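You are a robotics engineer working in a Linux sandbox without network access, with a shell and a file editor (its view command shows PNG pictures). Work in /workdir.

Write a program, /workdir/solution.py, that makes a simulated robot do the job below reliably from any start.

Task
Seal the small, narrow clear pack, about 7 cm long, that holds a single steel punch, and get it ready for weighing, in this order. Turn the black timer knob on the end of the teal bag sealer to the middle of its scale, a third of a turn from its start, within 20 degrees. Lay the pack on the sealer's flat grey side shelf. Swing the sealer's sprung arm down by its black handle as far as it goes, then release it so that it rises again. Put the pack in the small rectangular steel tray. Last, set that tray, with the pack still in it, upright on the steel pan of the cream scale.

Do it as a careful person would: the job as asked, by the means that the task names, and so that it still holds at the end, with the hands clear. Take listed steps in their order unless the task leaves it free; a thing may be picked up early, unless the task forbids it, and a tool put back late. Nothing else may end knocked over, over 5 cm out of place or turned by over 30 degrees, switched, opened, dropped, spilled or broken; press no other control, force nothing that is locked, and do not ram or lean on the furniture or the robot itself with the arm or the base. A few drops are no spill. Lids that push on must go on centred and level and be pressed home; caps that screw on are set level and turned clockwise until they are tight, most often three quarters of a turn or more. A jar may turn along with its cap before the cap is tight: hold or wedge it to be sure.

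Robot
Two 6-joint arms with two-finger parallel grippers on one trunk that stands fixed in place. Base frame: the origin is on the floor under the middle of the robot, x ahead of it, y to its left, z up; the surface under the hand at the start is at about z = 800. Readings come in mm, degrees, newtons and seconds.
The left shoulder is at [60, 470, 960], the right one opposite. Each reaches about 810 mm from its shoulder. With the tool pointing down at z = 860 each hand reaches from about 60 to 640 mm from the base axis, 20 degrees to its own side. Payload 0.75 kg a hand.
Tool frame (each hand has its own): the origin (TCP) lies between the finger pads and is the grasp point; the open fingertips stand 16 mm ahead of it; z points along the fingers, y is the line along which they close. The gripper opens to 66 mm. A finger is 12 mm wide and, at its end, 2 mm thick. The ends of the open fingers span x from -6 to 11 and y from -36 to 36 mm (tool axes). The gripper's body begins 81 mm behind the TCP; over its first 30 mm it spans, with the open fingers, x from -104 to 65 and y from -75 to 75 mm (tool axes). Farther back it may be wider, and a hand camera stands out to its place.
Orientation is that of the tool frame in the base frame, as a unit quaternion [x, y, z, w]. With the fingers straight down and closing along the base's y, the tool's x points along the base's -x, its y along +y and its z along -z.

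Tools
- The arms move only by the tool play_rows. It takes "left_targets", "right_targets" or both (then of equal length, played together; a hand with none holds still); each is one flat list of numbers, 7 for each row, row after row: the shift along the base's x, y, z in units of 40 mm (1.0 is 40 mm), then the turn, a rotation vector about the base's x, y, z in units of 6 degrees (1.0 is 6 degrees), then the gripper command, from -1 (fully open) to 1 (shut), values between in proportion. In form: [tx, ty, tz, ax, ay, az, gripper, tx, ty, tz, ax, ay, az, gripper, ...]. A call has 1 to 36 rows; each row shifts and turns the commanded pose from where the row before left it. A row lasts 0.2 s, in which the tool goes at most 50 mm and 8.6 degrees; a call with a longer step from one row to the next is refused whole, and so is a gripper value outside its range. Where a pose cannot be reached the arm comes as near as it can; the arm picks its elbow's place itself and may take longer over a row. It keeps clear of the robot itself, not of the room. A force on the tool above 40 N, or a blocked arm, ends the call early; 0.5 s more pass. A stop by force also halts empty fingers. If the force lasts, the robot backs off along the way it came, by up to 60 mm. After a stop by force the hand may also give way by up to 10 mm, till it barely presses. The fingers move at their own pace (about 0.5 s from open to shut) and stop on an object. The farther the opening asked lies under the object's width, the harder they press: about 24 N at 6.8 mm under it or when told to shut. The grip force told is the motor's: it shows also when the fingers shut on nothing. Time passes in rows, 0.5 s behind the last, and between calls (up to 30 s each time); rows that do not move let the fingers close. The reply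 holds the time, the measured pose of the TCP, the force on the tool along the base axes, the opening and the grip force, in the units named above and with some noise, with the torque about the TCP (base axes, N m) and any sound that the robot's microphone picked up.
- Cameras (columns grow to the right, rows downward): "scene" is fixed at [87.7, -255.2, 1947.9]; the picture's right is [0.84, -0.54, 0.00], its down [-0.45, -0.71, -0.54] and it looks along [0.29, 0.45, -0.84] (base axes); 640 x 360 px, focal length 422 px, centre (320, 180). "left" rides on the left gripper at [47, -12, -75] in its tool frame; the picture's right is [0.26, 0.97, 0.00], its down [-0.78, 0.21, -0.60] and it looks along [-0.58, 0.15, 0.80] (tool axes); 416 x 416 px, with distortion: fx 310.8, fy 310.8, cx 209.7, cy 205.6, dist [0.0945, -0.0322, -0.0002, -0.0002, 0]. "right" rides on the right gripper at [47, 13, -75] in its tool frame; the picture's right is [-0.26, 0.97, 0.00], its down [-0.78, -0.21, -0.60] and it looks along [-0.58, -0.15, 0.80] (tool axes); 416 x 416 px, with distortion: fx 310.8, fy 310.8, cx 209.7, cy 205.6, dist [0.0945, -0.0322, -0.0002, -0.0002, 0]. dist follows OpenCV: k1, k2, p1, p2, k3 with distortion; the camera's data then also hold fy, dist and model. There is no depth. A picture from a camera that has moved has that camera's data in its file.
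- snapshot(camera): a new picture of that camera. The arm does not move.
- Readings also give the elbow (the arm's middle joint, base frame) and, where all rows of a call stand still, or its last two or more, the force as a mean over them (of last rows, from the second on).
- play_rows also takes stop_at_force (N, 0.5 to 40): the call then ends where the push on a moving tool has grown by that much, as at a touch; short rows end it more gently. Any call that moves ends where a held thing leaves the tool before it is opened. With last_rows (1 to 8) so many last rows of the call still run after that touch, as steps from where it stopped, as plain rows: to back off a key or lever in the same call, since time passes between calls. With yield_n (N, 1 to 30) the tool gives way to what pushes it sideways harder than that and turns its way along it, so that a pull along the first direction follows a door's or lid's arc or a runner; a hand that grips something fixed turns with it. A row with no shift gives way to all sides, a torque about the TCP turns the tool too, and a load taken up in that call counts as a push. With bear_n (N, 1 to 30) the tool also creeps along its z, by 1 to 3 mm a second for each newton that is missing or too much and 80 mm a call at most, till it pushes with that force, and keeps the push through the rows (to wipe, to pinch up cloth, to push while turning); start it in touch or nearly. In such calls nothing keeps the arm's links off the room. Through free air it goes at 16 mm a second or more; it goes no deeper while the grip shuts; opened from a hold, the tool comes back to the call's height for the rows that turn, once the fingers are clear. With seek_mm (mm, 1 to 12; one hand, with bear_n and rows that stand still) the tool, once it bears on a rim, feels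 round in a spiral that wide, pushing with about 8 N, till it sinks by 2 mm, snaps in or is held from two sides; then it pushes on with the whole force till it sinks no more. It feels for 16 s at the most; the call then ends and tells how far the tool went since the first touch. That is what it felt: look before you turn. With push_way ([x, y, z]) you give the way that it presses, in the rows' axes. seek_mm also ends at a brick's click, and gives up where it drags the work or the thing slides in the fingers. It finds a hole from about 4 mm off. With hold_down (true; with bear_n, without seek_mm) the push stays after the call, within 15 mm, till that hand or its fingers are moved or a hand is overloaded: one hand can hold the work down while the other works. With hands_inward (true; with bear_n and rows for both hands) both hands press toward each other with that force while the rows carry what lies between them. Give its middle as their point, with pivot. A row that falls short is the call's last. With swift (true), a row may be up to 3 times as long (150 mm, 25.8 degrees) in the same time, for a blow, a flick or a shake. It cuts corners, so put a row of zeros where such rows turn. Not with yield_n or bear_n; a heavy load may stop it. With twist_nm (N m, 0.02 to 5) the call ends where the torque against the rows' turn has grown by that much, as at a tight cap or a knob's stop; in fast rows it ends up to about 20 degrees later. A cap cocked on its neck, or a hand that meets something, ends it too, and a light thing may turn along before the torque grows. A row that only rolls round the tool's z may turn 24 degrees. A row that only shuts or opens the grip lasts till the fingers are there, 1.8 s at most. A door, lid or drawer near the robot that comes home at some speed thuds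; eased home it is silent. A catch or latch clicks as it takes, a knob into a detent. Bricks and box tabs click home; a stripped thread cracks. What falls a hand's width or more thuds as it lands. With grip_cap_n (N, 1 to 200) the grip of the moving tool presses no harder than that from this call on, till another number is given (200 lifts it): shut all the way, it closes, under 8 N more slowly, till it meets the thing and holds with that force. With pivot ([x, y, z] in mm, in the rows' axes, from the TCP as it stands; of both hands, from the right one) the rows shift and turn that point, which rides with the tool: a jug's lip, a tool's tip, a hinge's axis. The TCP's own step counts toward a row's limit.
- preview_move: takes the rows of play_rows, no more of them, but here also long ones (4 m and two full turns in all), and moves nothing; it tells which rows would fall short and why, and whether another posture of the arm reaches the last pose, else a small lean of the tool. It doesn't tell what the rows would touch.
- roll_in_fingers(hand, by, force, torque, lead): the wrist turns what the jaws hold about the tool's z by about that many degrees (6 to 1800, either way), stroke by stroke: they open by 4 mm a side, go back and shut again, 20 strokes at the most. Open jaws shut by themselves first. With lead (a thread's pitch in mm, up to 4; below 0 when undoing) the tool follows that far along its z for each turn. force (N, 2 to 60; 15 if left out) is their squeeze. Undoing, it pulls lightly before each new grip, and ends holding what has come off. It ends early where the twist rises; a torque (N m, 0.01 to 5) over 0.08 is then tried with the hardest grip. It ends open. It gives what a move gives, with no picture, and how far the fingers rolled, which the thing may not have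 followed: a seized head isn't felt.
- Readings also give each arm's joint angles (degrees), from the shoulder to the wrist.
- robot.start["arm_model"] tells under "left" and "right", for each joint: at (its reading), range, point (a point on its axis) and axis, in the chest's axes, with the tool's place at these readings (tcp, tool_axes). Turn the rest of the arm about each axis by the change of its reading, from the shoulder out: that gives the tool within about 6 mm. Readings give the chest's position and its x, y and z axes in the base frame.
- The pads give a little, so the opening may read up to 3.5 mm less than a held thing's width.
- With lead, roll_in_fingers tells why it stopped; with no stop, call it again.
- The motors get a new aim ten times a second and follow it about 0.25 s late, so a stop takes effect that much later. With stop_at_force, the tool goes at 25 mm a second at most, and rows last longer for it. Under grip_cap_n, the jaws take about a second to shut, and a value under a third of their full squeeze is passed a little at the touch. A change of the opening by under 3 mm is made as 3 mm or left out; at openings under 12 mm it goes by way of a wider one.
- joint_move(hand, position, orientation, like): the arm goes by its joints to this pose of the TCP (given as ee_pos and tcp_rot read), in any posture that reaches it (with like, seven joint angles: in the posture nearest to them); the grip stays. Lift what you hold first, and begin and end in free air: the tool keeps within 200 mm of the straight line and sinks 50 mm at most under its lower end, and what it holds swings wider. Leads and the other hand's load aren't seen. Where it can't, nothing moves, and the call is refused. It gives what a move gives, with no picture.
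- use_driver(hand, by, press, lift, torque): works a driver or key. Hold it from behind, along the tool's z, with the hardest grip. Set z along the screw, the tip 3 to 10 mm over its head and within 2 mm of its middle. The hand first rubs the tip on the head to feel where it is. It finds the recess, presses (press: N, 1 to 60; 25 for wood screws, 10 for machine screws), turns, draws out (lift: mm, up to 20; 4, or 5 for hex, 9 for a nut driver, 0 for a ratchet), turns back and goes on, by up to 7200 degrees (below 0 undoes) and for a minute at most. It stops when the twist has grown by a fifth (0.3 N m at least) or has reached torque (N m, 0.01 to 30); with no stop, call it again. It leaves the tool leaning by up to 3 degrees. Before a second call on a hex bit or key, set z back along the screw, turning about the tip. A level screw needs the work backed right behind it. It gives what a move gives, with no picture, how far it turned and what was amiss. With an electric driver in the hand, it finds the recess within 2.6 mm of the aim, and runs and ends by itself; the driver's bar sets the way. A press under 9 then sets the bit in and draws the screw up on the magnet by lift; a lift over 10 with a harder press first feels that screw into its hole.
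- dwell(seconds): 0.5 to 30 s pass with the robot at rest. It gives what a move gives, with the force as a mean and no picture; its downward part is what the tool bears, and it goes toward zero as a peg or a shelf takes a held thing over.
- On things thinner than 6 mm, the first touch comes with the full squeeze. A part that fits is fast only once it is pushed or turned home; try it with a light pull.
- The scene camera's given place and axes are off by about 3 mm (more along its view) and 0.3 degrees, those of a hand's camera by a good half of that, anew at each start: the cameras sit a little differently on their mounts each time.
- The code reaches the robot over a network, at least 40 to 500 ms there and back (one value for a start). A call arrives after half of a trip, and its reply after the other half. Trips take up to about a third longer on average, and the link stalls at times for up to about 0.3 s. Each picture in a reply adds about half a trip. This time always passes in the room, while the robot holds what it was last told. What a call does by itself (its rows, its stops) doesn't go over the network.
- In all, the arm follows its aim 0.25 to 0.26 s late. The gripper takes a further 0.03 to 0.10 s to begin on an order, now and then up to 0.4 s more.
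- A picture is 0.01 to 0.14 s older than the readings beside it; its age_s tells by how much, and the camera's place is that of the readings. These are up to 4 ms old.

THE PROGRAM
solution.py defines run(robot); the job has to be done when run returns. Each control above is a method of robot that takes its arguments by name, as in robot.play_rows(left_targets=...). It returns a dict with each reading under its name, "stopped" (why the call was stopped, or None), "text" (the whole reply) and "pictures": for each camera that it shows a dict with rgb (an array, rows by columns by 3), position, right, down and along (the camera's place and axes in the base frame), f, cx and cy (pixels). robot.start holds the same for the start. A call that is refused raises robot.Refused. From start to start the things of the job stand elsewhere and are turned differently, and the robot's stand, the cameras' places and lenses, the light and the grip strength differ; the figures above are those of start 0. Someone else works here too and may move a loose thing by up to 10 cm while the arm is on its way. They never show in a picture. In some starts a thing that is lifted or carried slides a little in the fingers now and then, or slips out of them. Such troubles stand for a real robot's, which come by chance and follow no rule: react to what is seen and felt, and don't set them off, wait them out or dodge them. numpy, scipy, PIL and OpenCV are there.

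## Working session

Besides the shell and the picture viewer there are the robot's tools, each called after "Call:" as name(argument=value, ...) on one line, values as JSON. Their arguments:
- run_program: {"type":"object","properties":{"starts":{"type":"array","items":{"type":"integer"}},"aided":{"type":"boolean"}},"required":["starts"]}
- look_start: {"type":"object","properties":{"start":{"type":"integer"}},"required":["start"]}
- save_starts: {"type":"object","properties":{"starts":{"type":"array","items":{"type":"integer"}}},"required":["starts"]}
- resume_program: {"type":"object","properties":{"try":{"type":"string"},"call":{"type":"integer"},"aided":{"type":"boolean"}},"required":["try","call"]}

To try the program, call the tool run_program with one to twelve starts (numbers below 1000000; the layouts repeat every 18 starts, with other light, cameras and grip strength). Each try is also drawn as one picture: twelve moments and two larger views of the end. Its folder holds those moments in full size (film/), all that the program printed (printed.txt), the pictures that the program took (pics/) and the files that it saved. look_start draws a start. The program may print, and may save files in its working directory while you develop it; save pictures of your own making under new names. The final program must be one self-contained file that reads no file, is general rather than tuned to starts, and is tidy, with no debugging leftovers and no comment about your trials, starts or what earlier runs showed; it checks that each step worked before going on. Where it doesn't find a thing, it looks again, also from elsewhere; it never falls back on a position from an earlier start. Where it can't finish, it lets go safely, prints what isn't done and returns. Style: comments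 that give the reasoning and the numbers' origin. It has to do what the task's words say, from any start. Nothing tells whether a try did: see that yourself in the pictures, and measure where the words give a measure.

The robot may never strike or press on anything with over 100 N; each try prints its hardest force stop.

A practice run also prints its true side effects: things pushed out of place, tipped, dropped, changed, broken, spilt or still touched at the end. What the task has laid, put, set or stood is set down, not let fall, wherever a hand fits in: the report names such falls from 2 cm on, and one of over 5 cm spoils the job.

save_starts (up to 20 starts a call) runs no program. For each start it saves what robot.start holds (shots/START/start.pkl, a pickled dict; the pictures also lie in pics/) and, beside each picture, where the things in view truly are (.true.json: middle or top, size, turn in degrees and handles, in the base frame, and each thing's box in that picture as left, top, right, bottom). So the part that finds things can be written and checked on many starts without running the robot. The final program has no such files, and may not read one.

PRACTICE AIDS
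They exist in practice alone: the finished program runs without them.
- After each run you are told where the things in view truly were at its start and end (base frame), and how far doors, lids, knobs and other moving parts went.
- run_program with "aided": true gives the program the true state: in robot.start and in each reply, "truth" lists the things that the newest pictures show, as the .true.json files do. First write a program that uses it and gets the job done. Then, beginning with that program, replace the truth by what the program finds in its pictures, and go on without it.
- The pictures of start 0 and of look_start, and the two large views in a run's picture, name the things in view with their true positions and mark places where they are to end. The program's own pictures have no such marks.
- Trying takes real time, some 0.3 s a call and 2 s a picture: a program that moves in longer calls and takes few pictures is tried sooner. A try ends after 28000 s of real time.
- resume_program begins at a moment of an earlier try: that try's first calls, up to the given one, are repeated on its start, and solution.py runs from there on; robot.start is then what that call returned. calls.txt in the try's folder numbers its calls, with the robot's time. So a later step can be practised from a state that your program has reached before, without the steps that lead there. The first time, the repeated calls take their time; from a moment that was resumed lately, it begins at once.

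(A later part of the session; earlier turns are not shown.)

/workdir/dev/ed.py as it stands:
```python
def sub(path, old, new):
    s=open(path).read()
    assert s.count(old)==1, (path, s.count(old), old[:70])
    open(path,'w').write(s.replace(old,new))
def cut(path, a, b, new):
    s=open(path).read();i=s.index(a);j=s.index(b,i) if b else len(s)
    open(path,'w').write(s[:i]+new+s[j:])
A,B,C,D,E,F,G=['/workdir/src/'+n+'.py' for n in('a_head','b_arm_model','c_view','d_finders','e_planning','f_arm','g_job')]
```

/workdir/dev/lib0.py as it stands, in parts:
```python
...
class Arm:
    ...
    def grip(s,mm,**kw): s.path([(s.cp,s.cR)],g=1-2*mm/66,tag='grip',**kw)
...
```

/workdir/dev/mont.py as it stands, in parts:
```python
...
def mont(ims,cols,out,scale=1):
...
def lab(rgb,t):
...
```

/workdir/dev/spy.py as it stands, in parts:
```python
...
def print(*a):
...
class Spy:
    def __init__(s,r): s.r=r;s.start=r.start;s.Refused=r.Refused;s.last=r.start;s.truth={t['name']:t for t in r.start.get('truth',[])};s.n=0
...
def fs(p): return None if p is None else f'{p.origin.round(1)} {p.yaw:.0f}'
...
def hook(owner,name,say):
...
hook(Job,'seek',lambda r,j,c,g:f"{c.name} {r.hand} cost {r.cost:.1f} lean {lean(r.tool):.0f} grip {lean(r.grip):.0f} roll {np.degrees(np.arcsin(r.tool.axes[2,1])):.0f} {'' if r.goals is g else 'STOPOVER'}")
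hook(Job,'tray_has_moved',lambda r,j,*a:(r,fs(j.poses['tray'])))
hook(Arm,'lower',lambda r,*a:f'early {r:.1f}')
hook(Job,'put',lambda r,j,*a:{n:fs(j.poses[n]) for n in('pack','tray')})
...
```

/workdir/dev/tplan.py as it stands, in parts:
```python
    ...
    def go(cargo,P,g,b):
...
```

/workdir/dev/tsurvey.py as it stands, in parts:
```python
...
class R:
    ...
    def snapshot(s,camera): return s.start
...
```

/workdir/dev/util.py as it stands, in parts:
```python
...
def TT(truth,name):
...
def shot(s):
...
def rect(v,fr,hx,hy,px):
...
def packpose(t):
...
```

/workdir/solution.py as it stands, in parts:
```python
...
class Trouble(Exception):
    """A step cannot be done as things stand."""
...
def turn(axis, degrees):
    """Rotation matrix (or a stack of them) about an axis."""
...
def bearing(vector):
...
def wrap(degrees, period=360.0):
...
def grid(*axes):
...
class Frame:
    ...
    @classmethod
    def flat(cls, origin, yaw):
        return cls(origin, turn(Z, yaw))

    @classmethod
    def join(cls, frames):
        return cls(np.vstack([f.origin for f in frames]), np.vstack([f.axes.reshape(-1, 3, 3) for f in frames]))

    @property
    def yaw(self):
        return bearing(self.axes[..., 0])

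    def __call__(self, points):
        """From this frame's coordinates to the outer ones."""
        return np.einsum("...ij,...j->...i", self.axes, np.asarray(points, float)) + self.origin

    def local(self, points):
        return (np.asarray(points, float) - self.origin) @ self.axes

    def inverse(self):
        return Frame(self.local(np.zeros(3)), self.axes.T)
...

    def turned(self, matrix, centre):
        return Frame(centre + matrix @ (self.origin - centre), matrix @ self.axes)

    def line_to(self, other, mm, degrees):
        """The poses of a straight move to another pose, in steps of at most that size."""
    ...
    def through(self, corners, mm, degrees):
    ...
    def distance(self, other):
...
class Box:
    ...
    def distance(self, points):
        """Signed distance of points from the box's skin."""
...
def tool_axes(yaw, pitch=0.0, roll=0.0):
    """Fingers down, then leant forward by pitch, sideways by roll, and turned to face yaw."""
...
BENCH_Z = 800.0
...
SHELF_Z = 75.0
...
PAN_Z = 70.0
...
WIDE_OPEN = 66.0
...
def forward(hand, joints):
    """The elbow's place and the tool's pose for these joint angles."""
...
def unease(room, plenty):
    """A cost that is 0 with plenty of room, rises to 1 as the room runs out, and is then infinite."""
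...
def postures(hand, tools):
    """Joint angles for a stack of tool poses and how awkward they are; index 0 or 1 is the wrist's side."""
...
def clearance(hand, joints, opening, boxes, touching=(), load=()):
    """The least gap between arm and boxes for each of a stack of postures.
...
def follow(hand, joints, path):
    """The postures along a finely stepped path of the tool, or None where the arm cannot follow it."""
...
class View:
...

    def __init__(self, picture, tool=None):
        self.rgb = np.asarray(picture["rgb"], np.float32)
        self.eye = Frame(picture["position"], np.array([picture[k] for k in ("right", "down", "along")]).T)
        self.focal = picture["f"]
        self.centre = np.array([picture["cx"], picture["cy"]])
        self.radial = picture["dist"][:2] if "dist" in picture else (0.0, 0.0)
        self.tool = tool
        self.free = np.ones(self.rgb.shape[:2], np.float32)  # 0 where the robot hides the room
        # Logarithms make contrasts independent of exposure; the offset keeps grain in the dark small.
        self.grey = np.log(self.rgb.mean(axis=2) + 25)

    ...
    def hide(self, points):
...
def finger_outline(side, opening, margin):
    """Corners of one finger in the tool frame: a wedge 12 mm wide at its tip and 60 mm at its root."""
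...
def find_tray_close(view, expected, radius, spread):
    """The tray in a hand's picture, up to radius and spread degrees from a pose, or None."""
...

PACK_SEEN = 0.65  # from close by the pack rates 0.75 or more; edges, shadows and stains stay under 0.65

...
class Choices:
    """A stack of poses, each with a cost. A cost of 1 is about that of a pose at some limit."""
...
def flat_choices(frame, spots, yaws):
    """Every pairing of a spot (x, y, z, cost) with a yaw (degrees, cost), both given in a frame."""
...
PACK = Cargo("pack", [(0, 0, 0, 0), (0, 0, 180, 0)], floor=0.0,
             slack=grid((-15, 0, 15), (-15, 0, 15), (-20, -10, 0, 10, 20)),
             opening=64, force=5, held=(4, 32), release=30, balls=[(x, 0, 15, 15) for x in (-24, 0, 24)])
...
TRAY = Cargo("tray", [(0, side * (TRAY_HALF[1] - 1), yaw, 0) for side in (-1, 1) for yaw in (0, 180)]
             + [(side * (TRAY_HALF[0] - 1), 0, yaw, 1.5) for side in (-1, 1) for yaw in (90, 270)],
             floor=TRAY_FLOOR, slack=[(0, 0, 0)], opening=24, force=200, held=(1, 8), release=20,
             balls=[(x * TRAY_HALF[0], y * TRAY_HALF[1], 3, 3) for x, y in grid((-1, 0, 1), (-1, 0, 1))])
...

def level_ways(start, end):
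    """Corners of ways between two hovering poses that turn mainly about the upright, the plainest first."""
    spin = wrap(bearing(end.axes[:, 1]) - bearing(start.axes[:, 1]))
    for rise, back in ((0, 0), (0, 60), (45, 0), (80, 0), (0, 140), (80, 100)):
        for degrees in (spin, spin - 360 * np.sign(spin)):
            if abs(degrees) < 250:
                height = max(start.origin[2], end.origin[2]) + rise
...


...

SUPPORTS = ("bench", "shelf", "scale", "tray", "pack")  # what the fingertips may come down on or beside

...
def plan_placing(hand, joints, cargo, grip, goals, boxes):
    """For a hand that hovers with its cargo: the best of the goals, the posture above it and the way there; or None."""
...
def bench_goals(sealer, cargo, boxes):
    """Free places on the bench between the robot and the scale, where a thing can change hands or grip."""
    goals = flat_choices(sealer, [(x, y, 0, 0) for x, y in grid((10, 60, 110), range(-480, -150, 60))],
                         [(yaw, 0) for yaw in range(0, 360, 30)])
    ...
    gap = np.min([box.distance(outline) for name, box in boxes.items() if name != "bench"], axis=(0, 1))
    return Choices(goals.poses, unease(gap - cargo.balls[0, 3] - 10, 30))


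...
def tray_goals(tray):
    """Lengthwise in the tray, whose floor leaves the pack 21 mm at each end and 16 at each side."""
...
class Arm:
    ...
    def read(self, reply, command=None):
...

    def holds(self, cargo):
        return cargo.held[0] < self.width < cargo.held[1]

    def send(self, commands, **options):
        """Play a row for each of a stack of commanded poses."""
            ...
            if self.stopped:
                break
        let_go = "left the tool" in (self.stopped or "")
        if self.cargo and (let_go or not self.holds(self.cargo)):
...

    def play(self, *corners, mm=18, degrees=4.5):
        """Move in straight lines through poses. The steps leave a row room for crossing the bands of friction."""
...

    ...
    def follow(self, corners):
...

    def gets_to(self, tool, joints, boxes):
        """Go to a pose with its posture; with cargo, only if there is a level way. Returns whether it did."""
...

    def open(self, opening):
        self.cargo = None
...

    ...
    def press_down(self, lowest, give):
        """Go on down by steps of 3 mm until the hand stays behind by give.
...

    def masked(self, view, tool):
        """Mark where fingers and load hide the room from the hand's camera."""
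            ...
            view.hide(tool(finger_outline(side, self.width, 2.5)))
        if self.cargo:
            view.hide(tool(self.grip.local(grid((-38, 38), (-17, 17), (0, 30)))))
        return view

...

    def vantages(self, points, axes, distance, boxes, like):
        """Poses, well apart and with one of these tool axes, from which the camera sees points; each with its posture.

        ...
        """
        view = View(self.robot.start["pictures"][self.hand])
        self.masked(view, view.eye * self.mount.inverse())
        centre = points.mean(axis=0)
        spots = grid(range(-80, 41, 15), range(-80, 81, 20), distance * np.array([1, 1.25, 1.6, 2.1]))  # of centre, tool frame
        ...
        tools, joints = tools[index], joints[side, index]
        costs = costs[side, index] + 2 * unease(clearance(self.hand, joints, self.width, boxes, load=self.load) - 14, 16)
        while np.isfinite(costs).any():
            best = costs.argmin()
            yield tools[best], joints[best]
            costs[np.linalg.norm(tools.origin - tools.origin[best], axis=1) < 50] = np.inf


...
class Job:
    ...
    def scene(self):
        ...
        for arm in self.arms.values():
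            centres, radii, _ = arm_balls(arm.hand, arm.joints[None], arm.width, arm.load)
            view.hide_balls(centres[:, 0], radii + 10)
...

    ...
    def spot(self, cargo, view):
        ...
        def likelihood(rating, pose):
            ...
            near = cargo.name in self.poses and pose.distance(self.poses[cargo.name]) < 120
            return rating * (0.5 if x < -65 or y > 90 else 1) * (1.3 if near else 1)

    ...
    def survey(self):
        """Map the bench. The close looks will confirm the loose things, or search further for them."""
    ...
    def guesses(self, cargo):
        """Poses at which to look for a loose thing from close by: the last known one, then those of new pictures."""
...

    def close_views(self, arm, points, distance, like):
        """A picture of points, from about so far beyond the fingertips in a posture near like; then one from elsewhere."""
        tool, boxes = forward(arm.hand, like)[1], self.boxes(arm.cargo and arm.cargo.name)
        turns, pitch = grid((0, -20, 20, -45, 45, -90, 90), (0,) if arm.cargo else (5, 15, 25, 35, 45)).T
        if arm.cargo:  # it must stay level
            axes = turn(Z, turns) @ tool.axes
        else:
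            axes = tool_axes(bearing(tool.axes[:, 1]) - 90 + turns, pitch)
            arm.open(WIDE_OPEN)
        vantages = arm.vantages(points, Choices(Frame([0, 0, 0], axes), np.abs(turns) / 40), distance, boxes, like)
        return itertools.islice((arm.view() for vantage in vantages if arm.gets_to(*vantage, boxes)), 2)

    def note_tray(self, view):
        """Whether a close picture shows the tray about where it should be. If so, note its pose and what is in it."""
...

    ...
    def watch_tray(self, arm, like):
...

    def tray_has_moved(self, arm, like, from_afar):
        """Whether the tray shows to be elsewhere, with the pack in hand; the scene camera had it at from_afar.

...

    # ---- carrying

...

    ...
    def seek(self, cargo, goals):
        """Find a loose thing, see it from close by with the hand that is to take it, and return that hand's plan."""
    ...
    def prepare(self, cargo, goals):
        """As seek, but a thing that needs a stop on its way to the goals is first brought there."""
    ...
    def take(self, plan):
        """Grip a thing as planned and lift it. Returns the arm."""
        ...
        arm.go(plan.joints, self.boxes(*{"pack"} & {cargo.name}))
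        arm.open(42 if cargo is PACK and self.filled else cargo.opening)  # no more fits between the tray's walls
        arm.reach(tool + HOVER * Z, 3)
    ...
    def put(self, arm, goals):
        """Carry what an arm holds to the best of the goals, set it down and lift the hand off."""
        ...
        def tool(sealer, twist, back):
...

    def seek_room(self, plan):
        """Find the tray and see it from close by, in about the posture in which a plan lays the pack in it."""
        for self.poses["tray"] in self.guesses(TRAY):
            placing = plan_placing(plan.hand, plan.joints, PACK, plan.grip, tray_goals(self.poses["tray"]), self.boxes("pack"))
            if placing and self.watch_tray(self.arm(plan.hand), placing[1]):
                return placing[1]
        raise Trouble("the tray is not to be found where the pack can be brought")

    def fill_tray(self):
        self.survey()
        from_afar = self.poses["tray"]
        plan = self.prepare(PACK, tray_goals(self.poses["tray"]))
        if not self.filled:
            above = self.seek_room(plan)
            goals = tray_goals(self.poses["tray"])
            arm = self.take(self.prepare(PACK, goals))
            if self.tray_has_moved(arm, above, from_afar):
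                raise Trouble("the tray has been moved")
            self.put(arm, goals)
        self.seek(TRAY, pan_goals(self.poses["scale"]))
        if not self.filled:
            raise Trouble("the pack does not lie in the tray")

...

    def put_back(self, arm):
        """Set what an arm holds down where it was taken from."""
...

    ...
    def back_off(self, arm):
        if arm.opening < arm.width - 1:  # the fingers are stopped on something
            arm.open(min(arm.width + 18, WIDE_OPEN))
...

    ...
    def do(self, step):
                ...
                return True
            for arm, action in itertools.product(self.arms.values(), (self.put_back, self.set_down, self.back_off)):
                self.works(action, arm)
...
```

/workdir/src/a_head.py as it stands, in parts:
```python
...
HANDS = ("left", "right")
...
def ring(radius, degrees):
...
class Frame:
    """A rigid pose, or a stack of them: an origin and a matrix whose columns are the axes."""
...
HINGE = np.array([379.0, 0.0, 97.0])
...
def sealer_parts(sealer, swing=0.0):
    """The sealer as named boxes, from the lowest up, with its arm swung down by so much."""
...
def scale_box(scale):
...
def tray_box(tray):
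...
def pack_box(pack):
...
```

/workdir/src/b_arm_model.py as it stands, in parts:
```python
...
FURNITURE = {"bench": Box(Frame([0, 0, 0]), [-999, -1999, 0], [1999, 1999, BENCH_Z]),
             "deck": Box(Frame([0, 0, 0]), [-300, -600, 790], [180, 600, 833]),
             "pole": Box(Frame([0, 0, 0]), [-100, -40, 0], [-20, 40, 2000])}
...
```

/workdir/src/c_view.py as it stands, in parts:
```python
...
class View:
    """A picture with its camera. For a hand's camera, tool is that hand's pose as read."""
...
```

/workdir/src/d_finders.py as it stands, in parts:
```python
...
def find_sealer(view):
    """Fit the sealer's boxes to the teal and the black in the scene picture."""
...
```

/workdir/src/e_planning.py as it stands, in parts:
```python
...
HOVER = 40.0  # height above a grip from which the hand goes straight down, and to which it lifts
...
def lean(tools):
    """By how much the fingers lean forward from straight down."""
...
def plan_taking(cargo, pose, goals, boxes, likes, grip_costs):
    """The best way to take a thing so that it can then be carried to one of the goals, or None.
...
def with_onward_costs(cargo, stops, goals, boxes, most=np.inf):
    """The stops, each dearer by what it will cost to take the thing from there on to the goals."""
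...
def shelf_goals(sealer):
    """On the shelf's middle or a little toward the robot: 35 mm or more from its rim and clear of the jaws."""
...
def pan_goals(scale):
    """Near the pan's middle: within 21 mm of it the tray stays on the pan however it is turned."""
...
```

View /workdir/pics/p0.png

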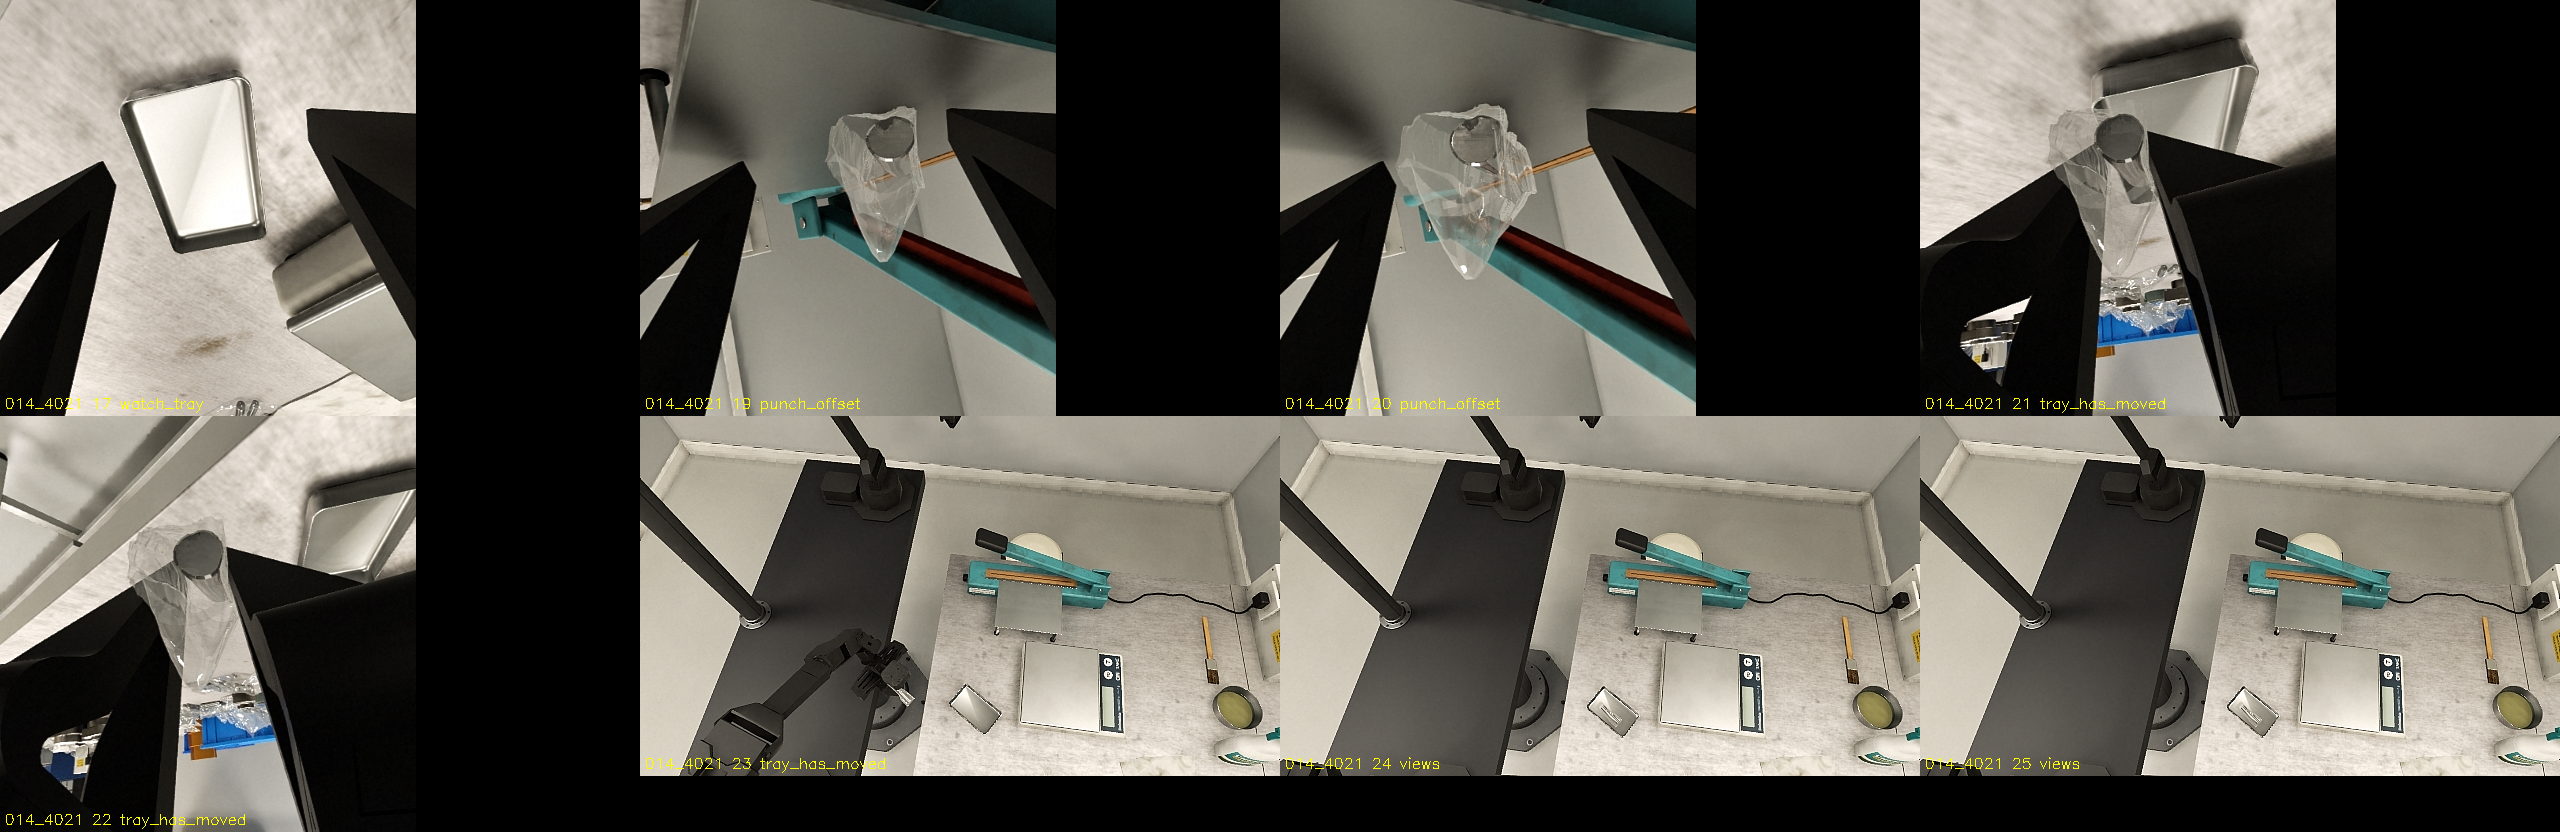

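```bash
cd /workdir && cat dev/util.py dev/data.py | head -80; for r in runs/013_* runs/014_*; do echo "$r: $(grep -h "> spot ('tray'" $r/spy.txt 2>/dev/null| head -4 | sed -E "s/.*\['\[([^]]*)\] ([-0-9]*)'.*/\1 \2;/" | tr -s ' ' | tr '\n' ' ') || $(grep -h "> spot ('pack'" $r/spy.txt 2>/dev/null| head -2 | sed -E "s/[^[]*\['\[([^]]*)\] ([-0-9]*)'.*/\1 \2;/" | tr -s ' '| tr '\n' ' ') || $(grep -h -m1 "> find_packs_close (\['1" $r/spy.txt 2>/dev/null | cut -c24-55)"; done
```

```text
import sys,pickle,glob,json,os
sys.path.insert(0,'/workdir/dev')
from mont import mont,lab
exec(''.join(open(f).read() for f in sorted(glob.glob('/workdir/src/*.py'))))
np.set_printoptions(suppress=True,precision=1,linewidth=200)
def TT(truth,name):
    l=[t for t in truth if t['name']==name];return l[0] if l else None
def logview(l):
    c=l['cam']
    if c=='scene': return View(l['pic'])
    r=l['read'];tool=Frame(r[c+'_ee_pos'],Rotation.from_quat(r[c+'_tcp_rot']).as_matrix())
    v=View(l['pic'],tool)
    for s in(-1,1): v.hide(tool(finger_outline(s,r[c+'_grip_width'],2.5)))
    return v
def draw(v,pts,im=None,col=(0,0,255),s=1):
    if im is None:
        im=np.ascontiguousarray(v.rgb[:,:,::-1]).astype(np.uint8);im[v.free<.5,0]=120
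        if s!=1: im=cv2.resize(im,None,fx=s,fy=s,interpolation=cv2.INTER_CUBIC)
    for u in v.project(np.reshape(pts,(-1,3))):
        u=(u+.5)*s-.5
        if 0<=u[0]<im.shape[1]-1 and 0<=u[1]<im.shape[0]-1: im[int(round(u[1])),int(round(u[0]))]=col
    return im
def shot(s):
    d=pickle.load(open(f'/workdir/shots/{s}/start.pkl','rb'));t=json.load(open(f'/workdir/shots/{s}/pics/000_scene.true.json'))['things']
    return d,t
def rect(v,fr,hx,hy,px):
    P=np.stack([*np.meshgrid(np.arange(-hx,hx,px),np.arange(-hy,hy,px),indexing='ij')],-1);P=np.concatenate([P,0*P[...,:1]],-1)
    return cv2.remap(v.rgb,v.project(fr(P)).astype(np.float32),None,cv2.INTER_CUBIC).clip(0,255).astype(np.uint8)
def packpose(t):
    if 'yaw' in t: return Frame.flat(t['centre'],t['yaw']+90)
    c=np.array(t['corners'])[:,:2];c=c-c.mean(0);return Frame.flat(t['centre'],bearing(np.linalg.svd(c)[2][0]))
import sys,time;sys.path.insert(0,'/workdir/dev')
from util import *
def data(tags,pat=None):
    D=[]
    for r in sorted(glob.glob('runs/0*')):
        if not os.path.exists(r+'/log.pkl') or r<'runs/008' or (pat and not any(p in r+'$' for p in pat)): continue
        L=pickle.load(open(r+'/log.pkl','rb'))
        D+=[(r[5:].replace('start',''),i,l) for i,l in enumerate(L) if any(l['tag'].startswith(t) for t in tags)]
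    return D
def believed(l,n): return Frame.flat(*l['info'][n])
runs/013_start36: 392.3 -36. 800. 68; 392.3 -36. 800. 68; 392.3 -36. 800. 68; 654.3 101.9 870. 132;  || 496.5 154.5 800. 150; 496.5 154.5 800. 150;  || ['1.16 [489.1 151.6 800. ] -35',
runs/013_start39:  358.8 -129.2 800. 4;  358.8 -129.2 800. 4;  358.8 -129.2 800. 4; 648.9 -99.9 870. 44;  || 443.4 -23.3 800. 112; 444.2 -25.1 800. 112;  || ['1.13 [439.4 -27.9 800. ] 108',
runs/013_start41:  321.6 -215.3 800. 76;  321.6 -215.3 800. 76;  324. -215.9 800. 76;  324. -215.9 800. 76;  || 325. -30.6 800. 60; 325. -30.6 800. 60;  || ['1.35 [326.4 -27.5 800. ] -125'
runs/013_start42:  416.3 -168.2 800. 48;  416.3 -168.2 800. 48;  416.3 -168.2 800. 48;  415.2 -169.1 800. 44;  || 461. -15. 800. 0; 461. -15. 800. 0;  || ['1.11 [450.4 -15.1 800. ] -5', 
runs/013_start43:  443.4 -175.7 800. 148;  443.4 -175.7 800. 148;  443.4 -175.7 800. 148; 652.6 -95.2 870. 32;  || 449.1 -31.4 800. 7; 449.1 -31.4 800. 7;  || ['1.28 [448.3 -46.1 800. ] -2', 
runs/013_start44:  362.2 -150.6 800. 68;  362.2 -150.6 800. 68;  359.4 -149.3 800. 72;  601.8 -146.9 870. 64;  || 411. -47. 800. 0; 415. -47. 800. 0;  || ['1.34 [416.5 -54.5 800. ] -10',
runs/013_start46: 384.4 -41.5 800. 36; 384.4 -41.5 800. 36; 384.4 -41.5 800. 36; 384.4 -41.5 800. 36;  || 403.5 193.5 800. 158; 403.9 194.1 800. 150;  || ['1.28 [399.5 188.2 800. ] -17',
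runs/013_start47:  487.5 -222.6 800. 104;  487.5 -222.6 800. 104;  487.5 -222.6 800. 104;  > spot ('tray', [], None)  ||  376.5 -183. 800. 172;  376.5 -183. 800. 172;  || ['1.28 [ 366.6 -179.1  800. ] -2
runs/013_start51:  345.8 -141.4 800. 168;  346.4 -144.5 800. 172;  345.8 -141.4 800. 168; 591.2 -46.1 870. 44;  || 423.1 32.8 800. 82; 423.1 32.8 800. 82;  || ['1.26 [416.1  25.  800. ] 72', 
runs/013_start53: 350.9 -55.7 800. 176; 350.9 -55.7 800. 176; 350.9 -55.7 800. 176; 607.8 56.1 870. 164;  || 430.1 99.5 800. 75; 429.9 100.5 800. 82;  || ['1.24 [428.6  92.2 800. ] 85', 
runs/014_start1001:  485.6 -225.6 800. 104;  485.6 -225.6 800. 104;  485.6 -225.6 800. 104;  657.3 -197.7 870. 4;  ||  372.9 -183.5 800. 158;  372.9 -183.5 800. 158;  || ['1.28 [ 364.9 -180.4  800. ] -2
runs/014_start10085:  319.8 -202. 800. 76;  319.8 -202. 800. 76;  319.8 -202. 800. 76;  > spot ('tray', [], None)  || 316.6 -21.1 800. 60; 316.6 -21.1 800. 60;  || ['1.30 [319.5 -30.5 800. ] -125'
runs/014_start11093:  330.7 -209.9 800. 76;  330.7 -209.9 800. 76;  330.7 -209.9 800. 76;  627.6 -106.4 870. 64;  || 330.7 -24.6 800. 60; 329.7 -26.4 800. 60;  || ['1.25 [321.5 -30.6 800. ] -125'
runs/014_start12109: 388.4 -22.7 800. 128; 388.4 -22.7 800. 128; 388.4 -22.7 800. 128; 656.8 106.9 870. 136;  || 513.4 112.9 800. 38; 513.4 112.9 800. 38;  || ['1.22 [504. 113. 800.] 32', '0.
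runs/014_start2003:  319.8 -202. 800. 76;  319.8 -202. 800. 76;  319.8 -202. 800. 76;  319.8 -202. 800. 76;  || 322.3 -15.2 800. 60; 322.3 -15.2 800. 60;  || ['1.29 [322.7 -31.7 800. ] -125'
runs/014_start3017:  478.1 -231.1 800. 100;  478.1 -231.1 800. 100;  478.1 -231.1 800. 100;  657.9 -207. 870. 168;  ||  371.4 -189.1 800. 165;  371.4 -189.1 800. 165;  || ['1.29 [ 365.5 -180.2  800. ] -2
runs/014_start4021:  448.2 -172.8 800. 148;  448.2 -172.8 800. 148;  448.2 -172.8 800. 148;  446. -171.5 800. 148;  || 451. -21. 800. 0; 451. -21. 800. 0;  || ['1.28 [448.5 -43.2 800. ] -5', 
runs/014_start5039: 343. -60.2 800. 176; 343. -60.2 800. 176; 343. -60.2 800. 176; 603.3 41.6 870. 164;  || 423.8 99.2 800. 75; 423.8 99.2 800. 75;  || ['1.05 [426.2  92.5 800. ] 85', 
runs/014_start6047: 353. -60.9 800. 176; 353. -60.9 800. 176; 353. -60.9 800. 176; 605.6 52.7 870. 164;  || 435. 99. 800. 90; 435. 97. 800. 90;  || ['1.12 [425.2  94.4 800. ] 85', 
runs/014_start7051: 377.9 -21.4 800. 128; 377.9 -21.4 800. 128; 377.9 -21.4 800. 128; 632.5 101. 870. 136;  || 502.6 107.2 800. 38; 502.6 107.2 800. 38;  || ['1.08 [505.1 108.7 800. ] 38', 
runs/014_start8069:  314.3 -203.2 800. 76;  313.7 -205.6 800. 76;  313.7 -205.6 800. 76;  606.8 -103.9 870. 12;  || 311.2 -18.3 800. 53; 311.2 -18.3 800. 53;  || ['1.30 [324.8 -30.6 800. ] -123'
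runs/014_start9077:  319.8 -212.3 800. 76;  319.8 -212.3 800. 76;  319.8 -212.3 800. 76;  612.1 -119.2 870. 64;  || 316.3 -24.7 800. 53; 316.3 -24.7 800. 53;  || ['1.29 [322.4 -32.1 800. ] -123'
```

```bash
cd /workdir && cp -r src bak/src_014 && cat > dev/t.py <<'EOF'
from util import *
ims=[]
for s in (0,5,7,11):
    d,t=shot(s);v=View(d['pictures']['scene']);se=find_sealer(v)
    im=rect(v,se*Frame([200,-250,0]),320,420,1.6)
    for x in range(-100,500,50):
        r=int((x-200+320)/1.6);im[r,::6]=(255,0,0) if x else (0,0,255)
    for y in range(-650,160,50):
        c=int((y+250+420)/1.6);im[::6,c]=(255,0,0) if y else (0,0,255)
    ims.append(lab(im,str(s)))
mont(ims,2,'pics/p0.png')
EOF
python3 dev/t.py
```

```text
(no output)
```

View /workdir/pics/p0.png

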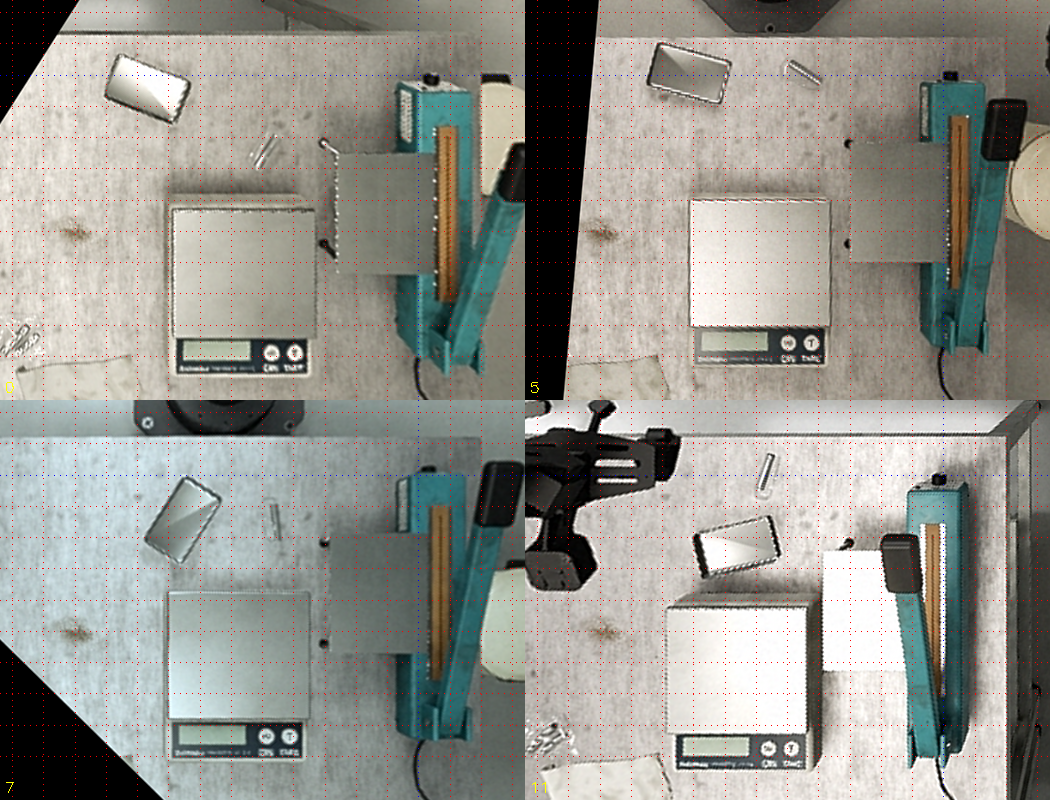

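```bash
cd /workdir && cat > dev/t.py <<'EOF'
from ed import *
cut(E,'def level_ways','SUPPORTS =','''def level_ways(start, end, gaps):
    """Corners of ways between two hovering poses that turn mainly about the upright, the lowest and plainest first.

    A load that slips should not fall far, nor near the bench's edge. So the first way keeps to the height of
    its lower end wherever gaps, a function of the tool's poses, leaves it 35 mm for the errors of map and hand.
    """
    spin = wrap(bearing(end.axes[:, 1]) - bearing(start.axes[:, 1]))
    ends = np.array([start.origin[2], end.origin[2]])
    for keep_low, rise, back in ((1, 0, 0), (0, 0, 0), (0, 0, 60), (0, 45, 0), (0, 80, 0), (0, 0, 140), (0, 80, 100)):
        for degrees in (spin, spin - 360 * np.sign(spin)):
            if abs(degrees) < 250:
                middle = Frame((start.origin + end.origin) / 2 - back * X, turn(Z, degrees / 2) @ start.axes)
                out = start.line_to(middle, 10, 3)
                track = Frame.join([start, out, middle.line_to(end, 10, 3)])
                steps = np.arange(len(track))
                near = steps[gaps(track.at_height(ends.min())) < 35] if keep_low else steps
                if len(near):
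                    track = track.at_height(np.select([steps < near[0], steps > near[-1]], ends, ends.max() + rise))
                    corners = np.intersect1d(steps, [near[0] - 1, near[0], len(out), near[-1], near[-1] + 1])
                    yield [track[step] for step in corners] + [end]


def plan_way(hand, joints, end, opening, boxes, load):
    """Corners of a level way from a posture to a pose of the tool that keeps arm and load clear, or None."""
    start, side = forward(hand, joints)[1], int(joints[4] < 0)
    need = min(12.0, clearance(hand, joints[None], opening, boxes, load=load)[0] - 3)
    tall = {name: box for name, box in boxes.items() if name not in ("bench", "tray", "pack")}
    for corners in level_ways(start, end, lambda tools: clearance(hand, postures(hand, tools)[0][side], opening, tall, load=load)):
        along = follow(hand, joints, start.through(corners, 10, 3))
        if along is not None and clearance(hand, along, opening, boxes, load=load).min() > need:
            return corners
    return None


''')
sub(A,'''    def turned(self, matrix, centre):''','''    def at_height(self, height):
        return Frame(self.origin * (X + Y) + np.multiply.outer(height, Z), self.axes)

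    def turned(self, matrix, centre):''')
sub(E,'''    """Free places on the bench between the robot and the scale, where a thing can change hands or grip."""
    goals = flat_choices(sealer, [(x, y, 0, 0) for x, y in grid((10, 60, 110), range(-480, -150, 60))],''',
'''    """Free places on the bench between its edge and the scale, where a thing can wait or change hands."""
    goals = flat_choices(sealer, [(x, y, 0, (110 - x) / 200) for x, y in grid((10, 60, 110), range(-480, -150, 60))],''')
sub(E,'''    return Choices(goals.poses, unease(gap - cargo.balls[0, 3] - 10, 30))''','''    return Choices(goals.poses, goals.costs + unease(gap - cargo.balls[0, 3] - 10, 30))''')

# arm
sub(F,'''    def send(self, commands, **options):''','''    @property
    def carries(self):
        return bool(self.cargo) and self.holds(self.cargo) and "left the tool" not in (self.stopped or "")

    def send(self, commands, **options):''')
cut(F,'        let_go = "left the tool"','    def play(','''        if self.cargo and not self.carries:
            raise Trouble(f"the {self.cargo.name} slipped out of the fingers")
        if self.stopped and "left the tool" not in self.stopped:
            raise Trouble(f"the {self.hand} arm was {self.stopped}")

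''')
cut(F,'    def gets_to','    def open(','')
cut(F,'    def masked','    def vantages','''    def masked(self, picture):
        """The view of a picture by the hand's camera, marked where the fingers hide the room."""
        view = View(picture)
        view.tool = view.eye * self.mount.inverse()
        for side in (-1, 1):
            view.hide(view.tool(finger_outline(side, self.width, 2.5)))
        return view

    def view(self):
        return self.masked(self.robot.snapshot(camera=self.hand)["pictures"][self.hand])

''')
sub(F,'''        """Poses, well apart and with one of these tool axes, from which the camera sees points; each with its posture.''','''        """Postures, well apart and with one of these tool axes, from which the camera sees points.''')
sub(F,'''        view = View(self.robot.start["pictures"][self.hand])
        self.masked(view, view.eye * self.mount.inverse())
''','''        view = self.masked(self.robot.start["pictures"][self.hand])
''')
sub(F,'''        if self.cargo:
            costs[1 - self.side] = np.inf
''','')
sub(F,'boxes, load=self.load) - 14','boxes) - 14')
sub(F,'yield tools[best], joints[best]','yield joints[best]')
cut(F,'    @property\n    def load','    def holds','')
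sub(C,'def __init__(self, picture, tool=None):','def __init__(self, picture):')
sub(C,'self.tool = tool\n','self.tool = None\n')

# job
sub(G,'arm.width, arm.load)','arm.width)')
cut(G,'    def close_views','    def note_tray','''    def close_views(self, arm, points, distance, like):
        """A picture of points, from about so far beyond the fingertips in a posture near like; then one from elsewhere."""
        turns, pitch = grid((0, -20, 20, -45, 45, -90, 90), (5, 15, 25, 35, 45)).T
        axes = tool_axes(bearing(forward(arm.hand, like)[1].axes[:, 1]) - 90 + turns, pitch)
        arm.open(WIDE_OPEN)
        vantages = arm.vantages(points, Choices(Frame([0, 0, 0], axes), np.abs(turns) / 40), distance, self.boxes(), like)
        for joints in itertools.islice(vantages, 2):
            arm.go(joints, self.boxes())
            yield arm.view()

''')
cut(G,'    def tray_has_moved','    # ---- carrying','''    def check_tray(self, arm):
        """Better the tray's pose with a picture from right above it, in the posture in which the hand will go down."""
        expected = self.poses["tray"]
        seen = find_tray_close(arm.view(), expected, 35, 8)

''')
sub(G,'''        arm.open(42 if cargo''','''        if cargo is TRAY:
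            self.check_tray(arm)
        arm.open(42 if cargo''')
cut(G,'    def seek_room','        self.seek(TRAY, pan_goals','''    def seek_room(self, plan):
        """Find the tray and see it from the very posture in which a plan lays the pack in it."""
        arm = self.arm(plan.hand)

        def placing():
            return plan_placing(plan.hand, plan.joints, PACK, plan.grip, tray_goals(self.poses["tray"]), self.boxes("pack"))

        for self.poses["tray"] in self.guesses(TRAY):
            if (first := placing()) and self.watch_tray(arm, first[1]) and (second := placing()):
                arm.go(second[1], self.boxes())
                self.check_tray(arm)
                return
        raise Trouble("the tray is not to be found where the pack can be brought")

    def fill_tray(self):
        self.survey()
        plan = self.prepare(PACK, tray_goals(self.poses["tray"]))
        if not self.filled:
            self.seek_room(plan)
            self.put(self.take(plan), tray_goals(self.poses["tray"]))
''')
cut(G,'    def put_back','        if arm.opening < arm.width - 1','''    def put_aside(self, arm):
        """Set what an arm carries on a free part of the bench."""
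        if arm.carries:
            self.put(arm, bench_goals(self.poses["sealer"], arm.cargo, self.boxes("pack", arm.cargo.name)))

    @staticmethod
    def set_down(arm):
        """Set what an arm carries down on whatever is below it."""
        if arm.carries:
            arm.press_down(BENCH_Z - 10, 3.5)

    def back_off(self, arm):
        """Let go and draw the hand back. What it held or lost is first to be looked for right below."""
        if arm.cargo:
            pose, boxes = arm.pose * arm.grip.inverse(), self.boxes()
            level = max(BENCH_Z + z for name, z in (("bench", 0), ("scale", PAN_Z), ("shelf", SHELF_Z))
                        if boxes[name].distance(pose.at_height(BENCH_Z + z).origin) < 1)
            self.poses[arm.cargo.name], arm.cargo = Frame.flat(pose.origin, pose.yaw).at_height(level), None
''')
sub(G,'(self.put_back, self.set_down','(self.put_aside, self.set_down')
sub(G,'0.5 if x < -65 or y > 90','0.5 if x < -50 or y > 90')
sub(D,'PACK_SEEN = 0.65  # from close by the pack rates 0.75 or more; edges, shadows and stains stay under 0.65','PACK_SEEN = 0.88  # from close by the pack rates 1 or more; edges, shadows and stains stay under 0.83')
s=open('/workdir/dev/spy.py').read()
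s=s.replace("hook(Job,'tray_has_moved',lambda r,j,*a:(r,fs(j.poses['tray'])))\n","")
open('/workdir/dev/spy.py','w').write(s)
EOF
python3 dev/t.py && cat src/*.py dev/spy.py > solution.py && python3 -c "import ast;ast.parse(open('solution.py').read())" && cat dev/tplan.py | head -50
```

```text
import sys,time;sys.path.insert(0,'/workdir/dev')
from util import *
def desc(p,cargo,goals,boxes):
    if p is None: return 'NONE'
    g,path=plan_placing(p.hand,p.joints,cargo,p.grip,goals,boxes)
    return f"{p.hand[0]} c{p.cost:.1f} pitch{np.degrees(np.arccos(-p.tool.axes[2,2])):.0f} ->{lean(p.grip):.0f} q4 {p.joints[4]:.0f} {'short' if abs(p.grip.origin[0])>50 else ''}"
rng=np.random.default_rng(int(sys.argv[1]))
for s in range(18):
    d,t=shot(s);k=Frame(np.array(TT(t,'sealer arm')['pivot'])-HINGE);sc=k+[283,-299,0]
    T=TT(t,'small parts tray');tray=Frame.flat(np.array(T['centre'])-10*Z,T['yaw']);P=packpose(TT(t,'wrapped punch'))+-8*Z;P=Frame.flat(P.origin,P.yaw-8)
    B={**FURNITURE,**sealer_parts(k),'scale':scale_box(sc)}
    if int(sys.argv[1]):
        while 1:
            P2=Frame.flat(P.origin+[*ring(rng.uniform(0,100),rng.uniform(0,360)),0],P.yaw+rng.uniform(-30,30));t2=Frame.flat(tray.origin+[*ring(rng.uniform(0,100),rng.uniform(0,360)),0],tray.yaw+rng.uniform(-30,30))
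            BB=[b for n,b in B.items() if n!='bench']
            if min(b.distance(x.corners()+[0,0,40*i]).min() for b in BB for x in(pack_box(P2),tray_box(t2)) for i in (0,1))>10 and tray_box(t2).distance(P2.origin)>45 and min(P2.origin[0],t2.origin[0])>k.origin[0]-40: break
        P,tray=P2,t2
    t0=time.time()
    b={**B,'tray':tray_box(tray)};g=with_onward_costs(PACK,shelf_goals(k),tray_goals(tray),b,6)
    def go(cargo,P,g,b):
        p=plan_taking(cargo,P,g,b);o=''
        if p is None:
            st=with_onward_costs(cargo,bench_goals(k,cargo,b),g,b);p=plan_taking(cargo,P,st,b);o='STOP '+desc(p,cargo,st,b)+' -> '
            if p is None: return o,None
            P=plan_placing(p.hand,p.joints,cargo,p.grip,st,b)[0];p=plan_taking(cargo,P,g,b)
        return o+desc(p,cargo,g,b),p and plan_placing(p.hand,p.joints,cargo,p.grip,g,b)[0]
    o,goal=go(PACK,P,g,b)
    if goal is not None: o+=f' at{k.local(goal.origin)[:2]} {goal.yaw:.0f} | '+go(PACK,goal,tray_goals(tray),b)[0]
    o+=' | '+go(TRAY,tray,pan_goals(sc),B)[0]
    print(s,k.origin[:2],o,'%.1fs'%(time.time()-t0),(P.origin[:2],round(P.yaw),tray.origin[:2],round(tray.yaw)) if 'NONE' in o else '',flush=True)
```

```bash
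cd /workdir && cat > dev/tplan.py <<'EOF'
import sys,time;sys.path.insert(0,'/workdir/dev')
from util import *
V=len(sys.argv)>2
def desc(p,cargo,goals,boxes):
    if p is None: return 'NONE'
    g,_,path=plan_placing(p.hand,p.joints,cargo,p.grip,goals,boxes)
    tr=(p.tool+HOVER*Z).through(path,5,2)*p.grip.inverse();z=tr.origin[:,2]-800
    d=np.r_[0,np.linalg.norm(np.diff(tr.origin[:,:2],axis=0),axis=1)]
    return f"{p.hand[0]} c{p.cost:.1f} l{lean(p.tool):.0f}/{lean(p.grip):.0f} {'short ' if abs(p.grip.origin[0])>50 else ''}low {d[z<60].sum():.0f}/{d.sum():.0f} top {z.max():.0f} minx {(tr.origin[:,0]-k.origin[0]).min():.0f}"
rng=np.random.default_rng(int(sys.argv[1]))
for s in range(18):
    d,t=shot(s);k=Frame(np.array(TT(t,'sealer arm')['pivot'])-HINGE);sc=k+[283,-299,0]
    T=TT(t,'small parts tray');tray=Frame.flat(np.array(T['centre'])-10*Z,T['yaw']);P=packpose(TT(t,'wrapped punch'))+-8*Z;P=Frame.flat(P.origin,P.yaw-8)
    B={**FURNITURE,**sealer_parts(k),'scale':scale_box(sc)}
    if int(sys.argv[1]):
        while 1:
            P2=Frame.flat(P.origin+[*ring(rng.uniform(0,100),rng.uniform(0,360)),0],P.yaw+rng.uniform(-30,30));t2=Frame.flat(tray.origin+[*ring(rng.uniform(0,100),rng.uniform(0,360)),0],tray.yaw+rng.uniform(-30,30))
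            BB=[b for n,b in B.items() if n!='bench']
            if min(b.distance(x.corners()+[0,0,40*i]).min() for b in BB for x in(pack_box(P2),tray_box(t2)) for i in (0,1))>10 and tray_box(t2).distance(P2.origin)>45 and min(P2.origin[0],t2.origin[0])>k.origin[0]-40: break
        P,tray=P2,t2
    t0=time.time()
    b={**B,'tray':tray_box(tray)};g=with_onward_costs(PACK,shelf_goals(k),tray_goals(tray),b,6)
    def go(cargo,P,g,b):
        pt=lambda P,g:plan_taking(cargo,P,g,b,dict.fromkeys(HANDS),cargo.grips.costs)
        p=pt(P,g);o=''
        if p is None:
            st=with_onward_costs(cargo,bench_goals(k,cargo,b),g,b);p=pt(P,st);o='STOP '+desc(p,cargo,st,b)+' -> '
            if p is None: return o,None
            P=plan_placing(p.hand,p.joints,cargo,p.grip,st,b)[0];p=pt(P,g)
        return o+desc(p,cargo,g,b),p and plan_placing(p.hand,p.joints,cargo,p.grip,g,b)[0]
    o,goal=go(PACK,P,g,b)
    if goal is not None: o+=f' | '+go(PACK,goal,tray_goals(tray),b)[0]
    o+=' | '+go(TRAY,tray,pan_goals(sc),B)[0]
    print(s,o,'%.1fs'%(time.time()-t0),(P.origin[:2],round(P.yaw),tray.origin[:2],round(tray.yaw)) if 'NONE' in o else '',flush=True)
EOF
python3 dev/tplan.py 0
```

```text
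0 l c1.0 l10/10 low 0/169 top 115 minx 114 | l c0.2 l25/25 low 184/379 top 115 minx 21 | l c0.5 l40/40 low 80/290 top 110 minx 26 1.5s 
1 r c4.5 l35/50 low 0/122 top 115 minx 93 | r c1.4 l50/35 low 103/257 top 115 minx 38 | r c0.5 l40/40 low 24/245 top 110 minx 42 1.1s 
2 l c2.1 l30/30 low 26/167 top 115 minx 34 | l c1.4 l40/40 low 186/331 top 115 minx -29 | r c0.5 l40/40 low 111/317 top 110 minx -24 1.2s 
3 r c5.3 l35/50 low 2/136 top 115 minx 80 | r c1.4 l50/35 low 129/270 top 115 minx -11 | r c0.5 l40/40 low 81/291 top 110 minx -6 0.9s 
4 l c2.4 l30/30 low 0/129 top 115 minx 68 | l c0.4 l30/30 low 40/232 top 115 minx 62 | r c0.1 l30/30 low 27/217 top 110 minx 67 1.5s 
5 l c2.1 l25/25 low 0/199 top 115 minx -2 | r c1.2 l45/30 low 0/346 top 115 minx -4 | r c0.2 l30/30 low 88/301 top 110 minx 1 1.3s 
6 r c6.4 l50/50 low 0/104 top 115 minx 97 | r c2.4 l45/30 low 0/268 top 115 minx 48 | r c1.8 l50/50 low 16/238 top 110 minx 53 0.7s 
7 r c4.4 l35/50 low 7/141 top 115 minx 75 | r c1.4 l50/35 low 151/278 top 115 minx 73 | r c0.5 l40/40 low 0/224 top 110 minx 73 0.9s 
8 r c4.3 l30/30 low 0/111 top 115 minx 92 | r c0.3 l30/30 low 75/218 top 115 minx 42 | r c0.1 l25/25 low 37/236 top 110 minx 47 1.4s 
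9 l c0.2 l15/15 low 41/207 top 115 minx 84 | l c0.0 l15/15 low 220/383 top 115 minx 6 | l c0.8 l40/40 low 77/302 top 110 minx 10 1.3s 
10 l c2.3 l20/20 low 14/188 top 115 minx 41 | l c2.2 l35/35 low 192/397 top 115 minx 10 | l c1.3 l40/40 low 66/306 top 110 minx 15 1.3s 
11 r c1.1 l30/30 low 79/229 top 115 minx 3 | r c0.5 l30/30 low 42/233 top 115 minx 112 | r c0.1 l30/30 low 0/173 top 110 minx 112 1.1s 
12 l c0.2 l25/25 low 51/227 top 115 minx -29 | l c0.1 l25/25 low 71/348 top 115 minx 89 | l c0.5 l40/40 low 0/225 top 110 minx 89 1.4s 
13 l c0.7 l30/30 low 0/227 top 115 minx 134 | l c0.1 l25/25 low 214/386 top 115 minx 11 | l c1.1 l35/35 low 62/289 top 110 minx 15 1.3s 
14 r c1.2 l30/30 low 40/165 top 115 minx -9 | r c0.2 l30/30 low 58/212 top 115 minx 98 | r c0.1 l25/25 low 0/186 top 110 minx 98 1.5s 
15 l c4.9 l0/-0 low 0/123 top 115 minx 108 | r c1.6 l50/35 low 188/311 top 115 minx 30 | r c0.4 l40/40 low 50/267 top 110 minx 35 1.3s 
16 l c2.8 l20/20 low 0/141 top 115 minx 133 | l c0.3 l25/25 low 144/301 top 115 minx -7 | r c0.4 l40/40 low 70/288 top 110 minx -1 1.4s 
17 l c0.5 l10/10 low 2/170 top 115 minx 105 | l c0.2 l25/25 low 179/352 top 115 minx 29 | l c0.4 l40/40 low 44/272 top 110 minx 33 1.6s 
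```

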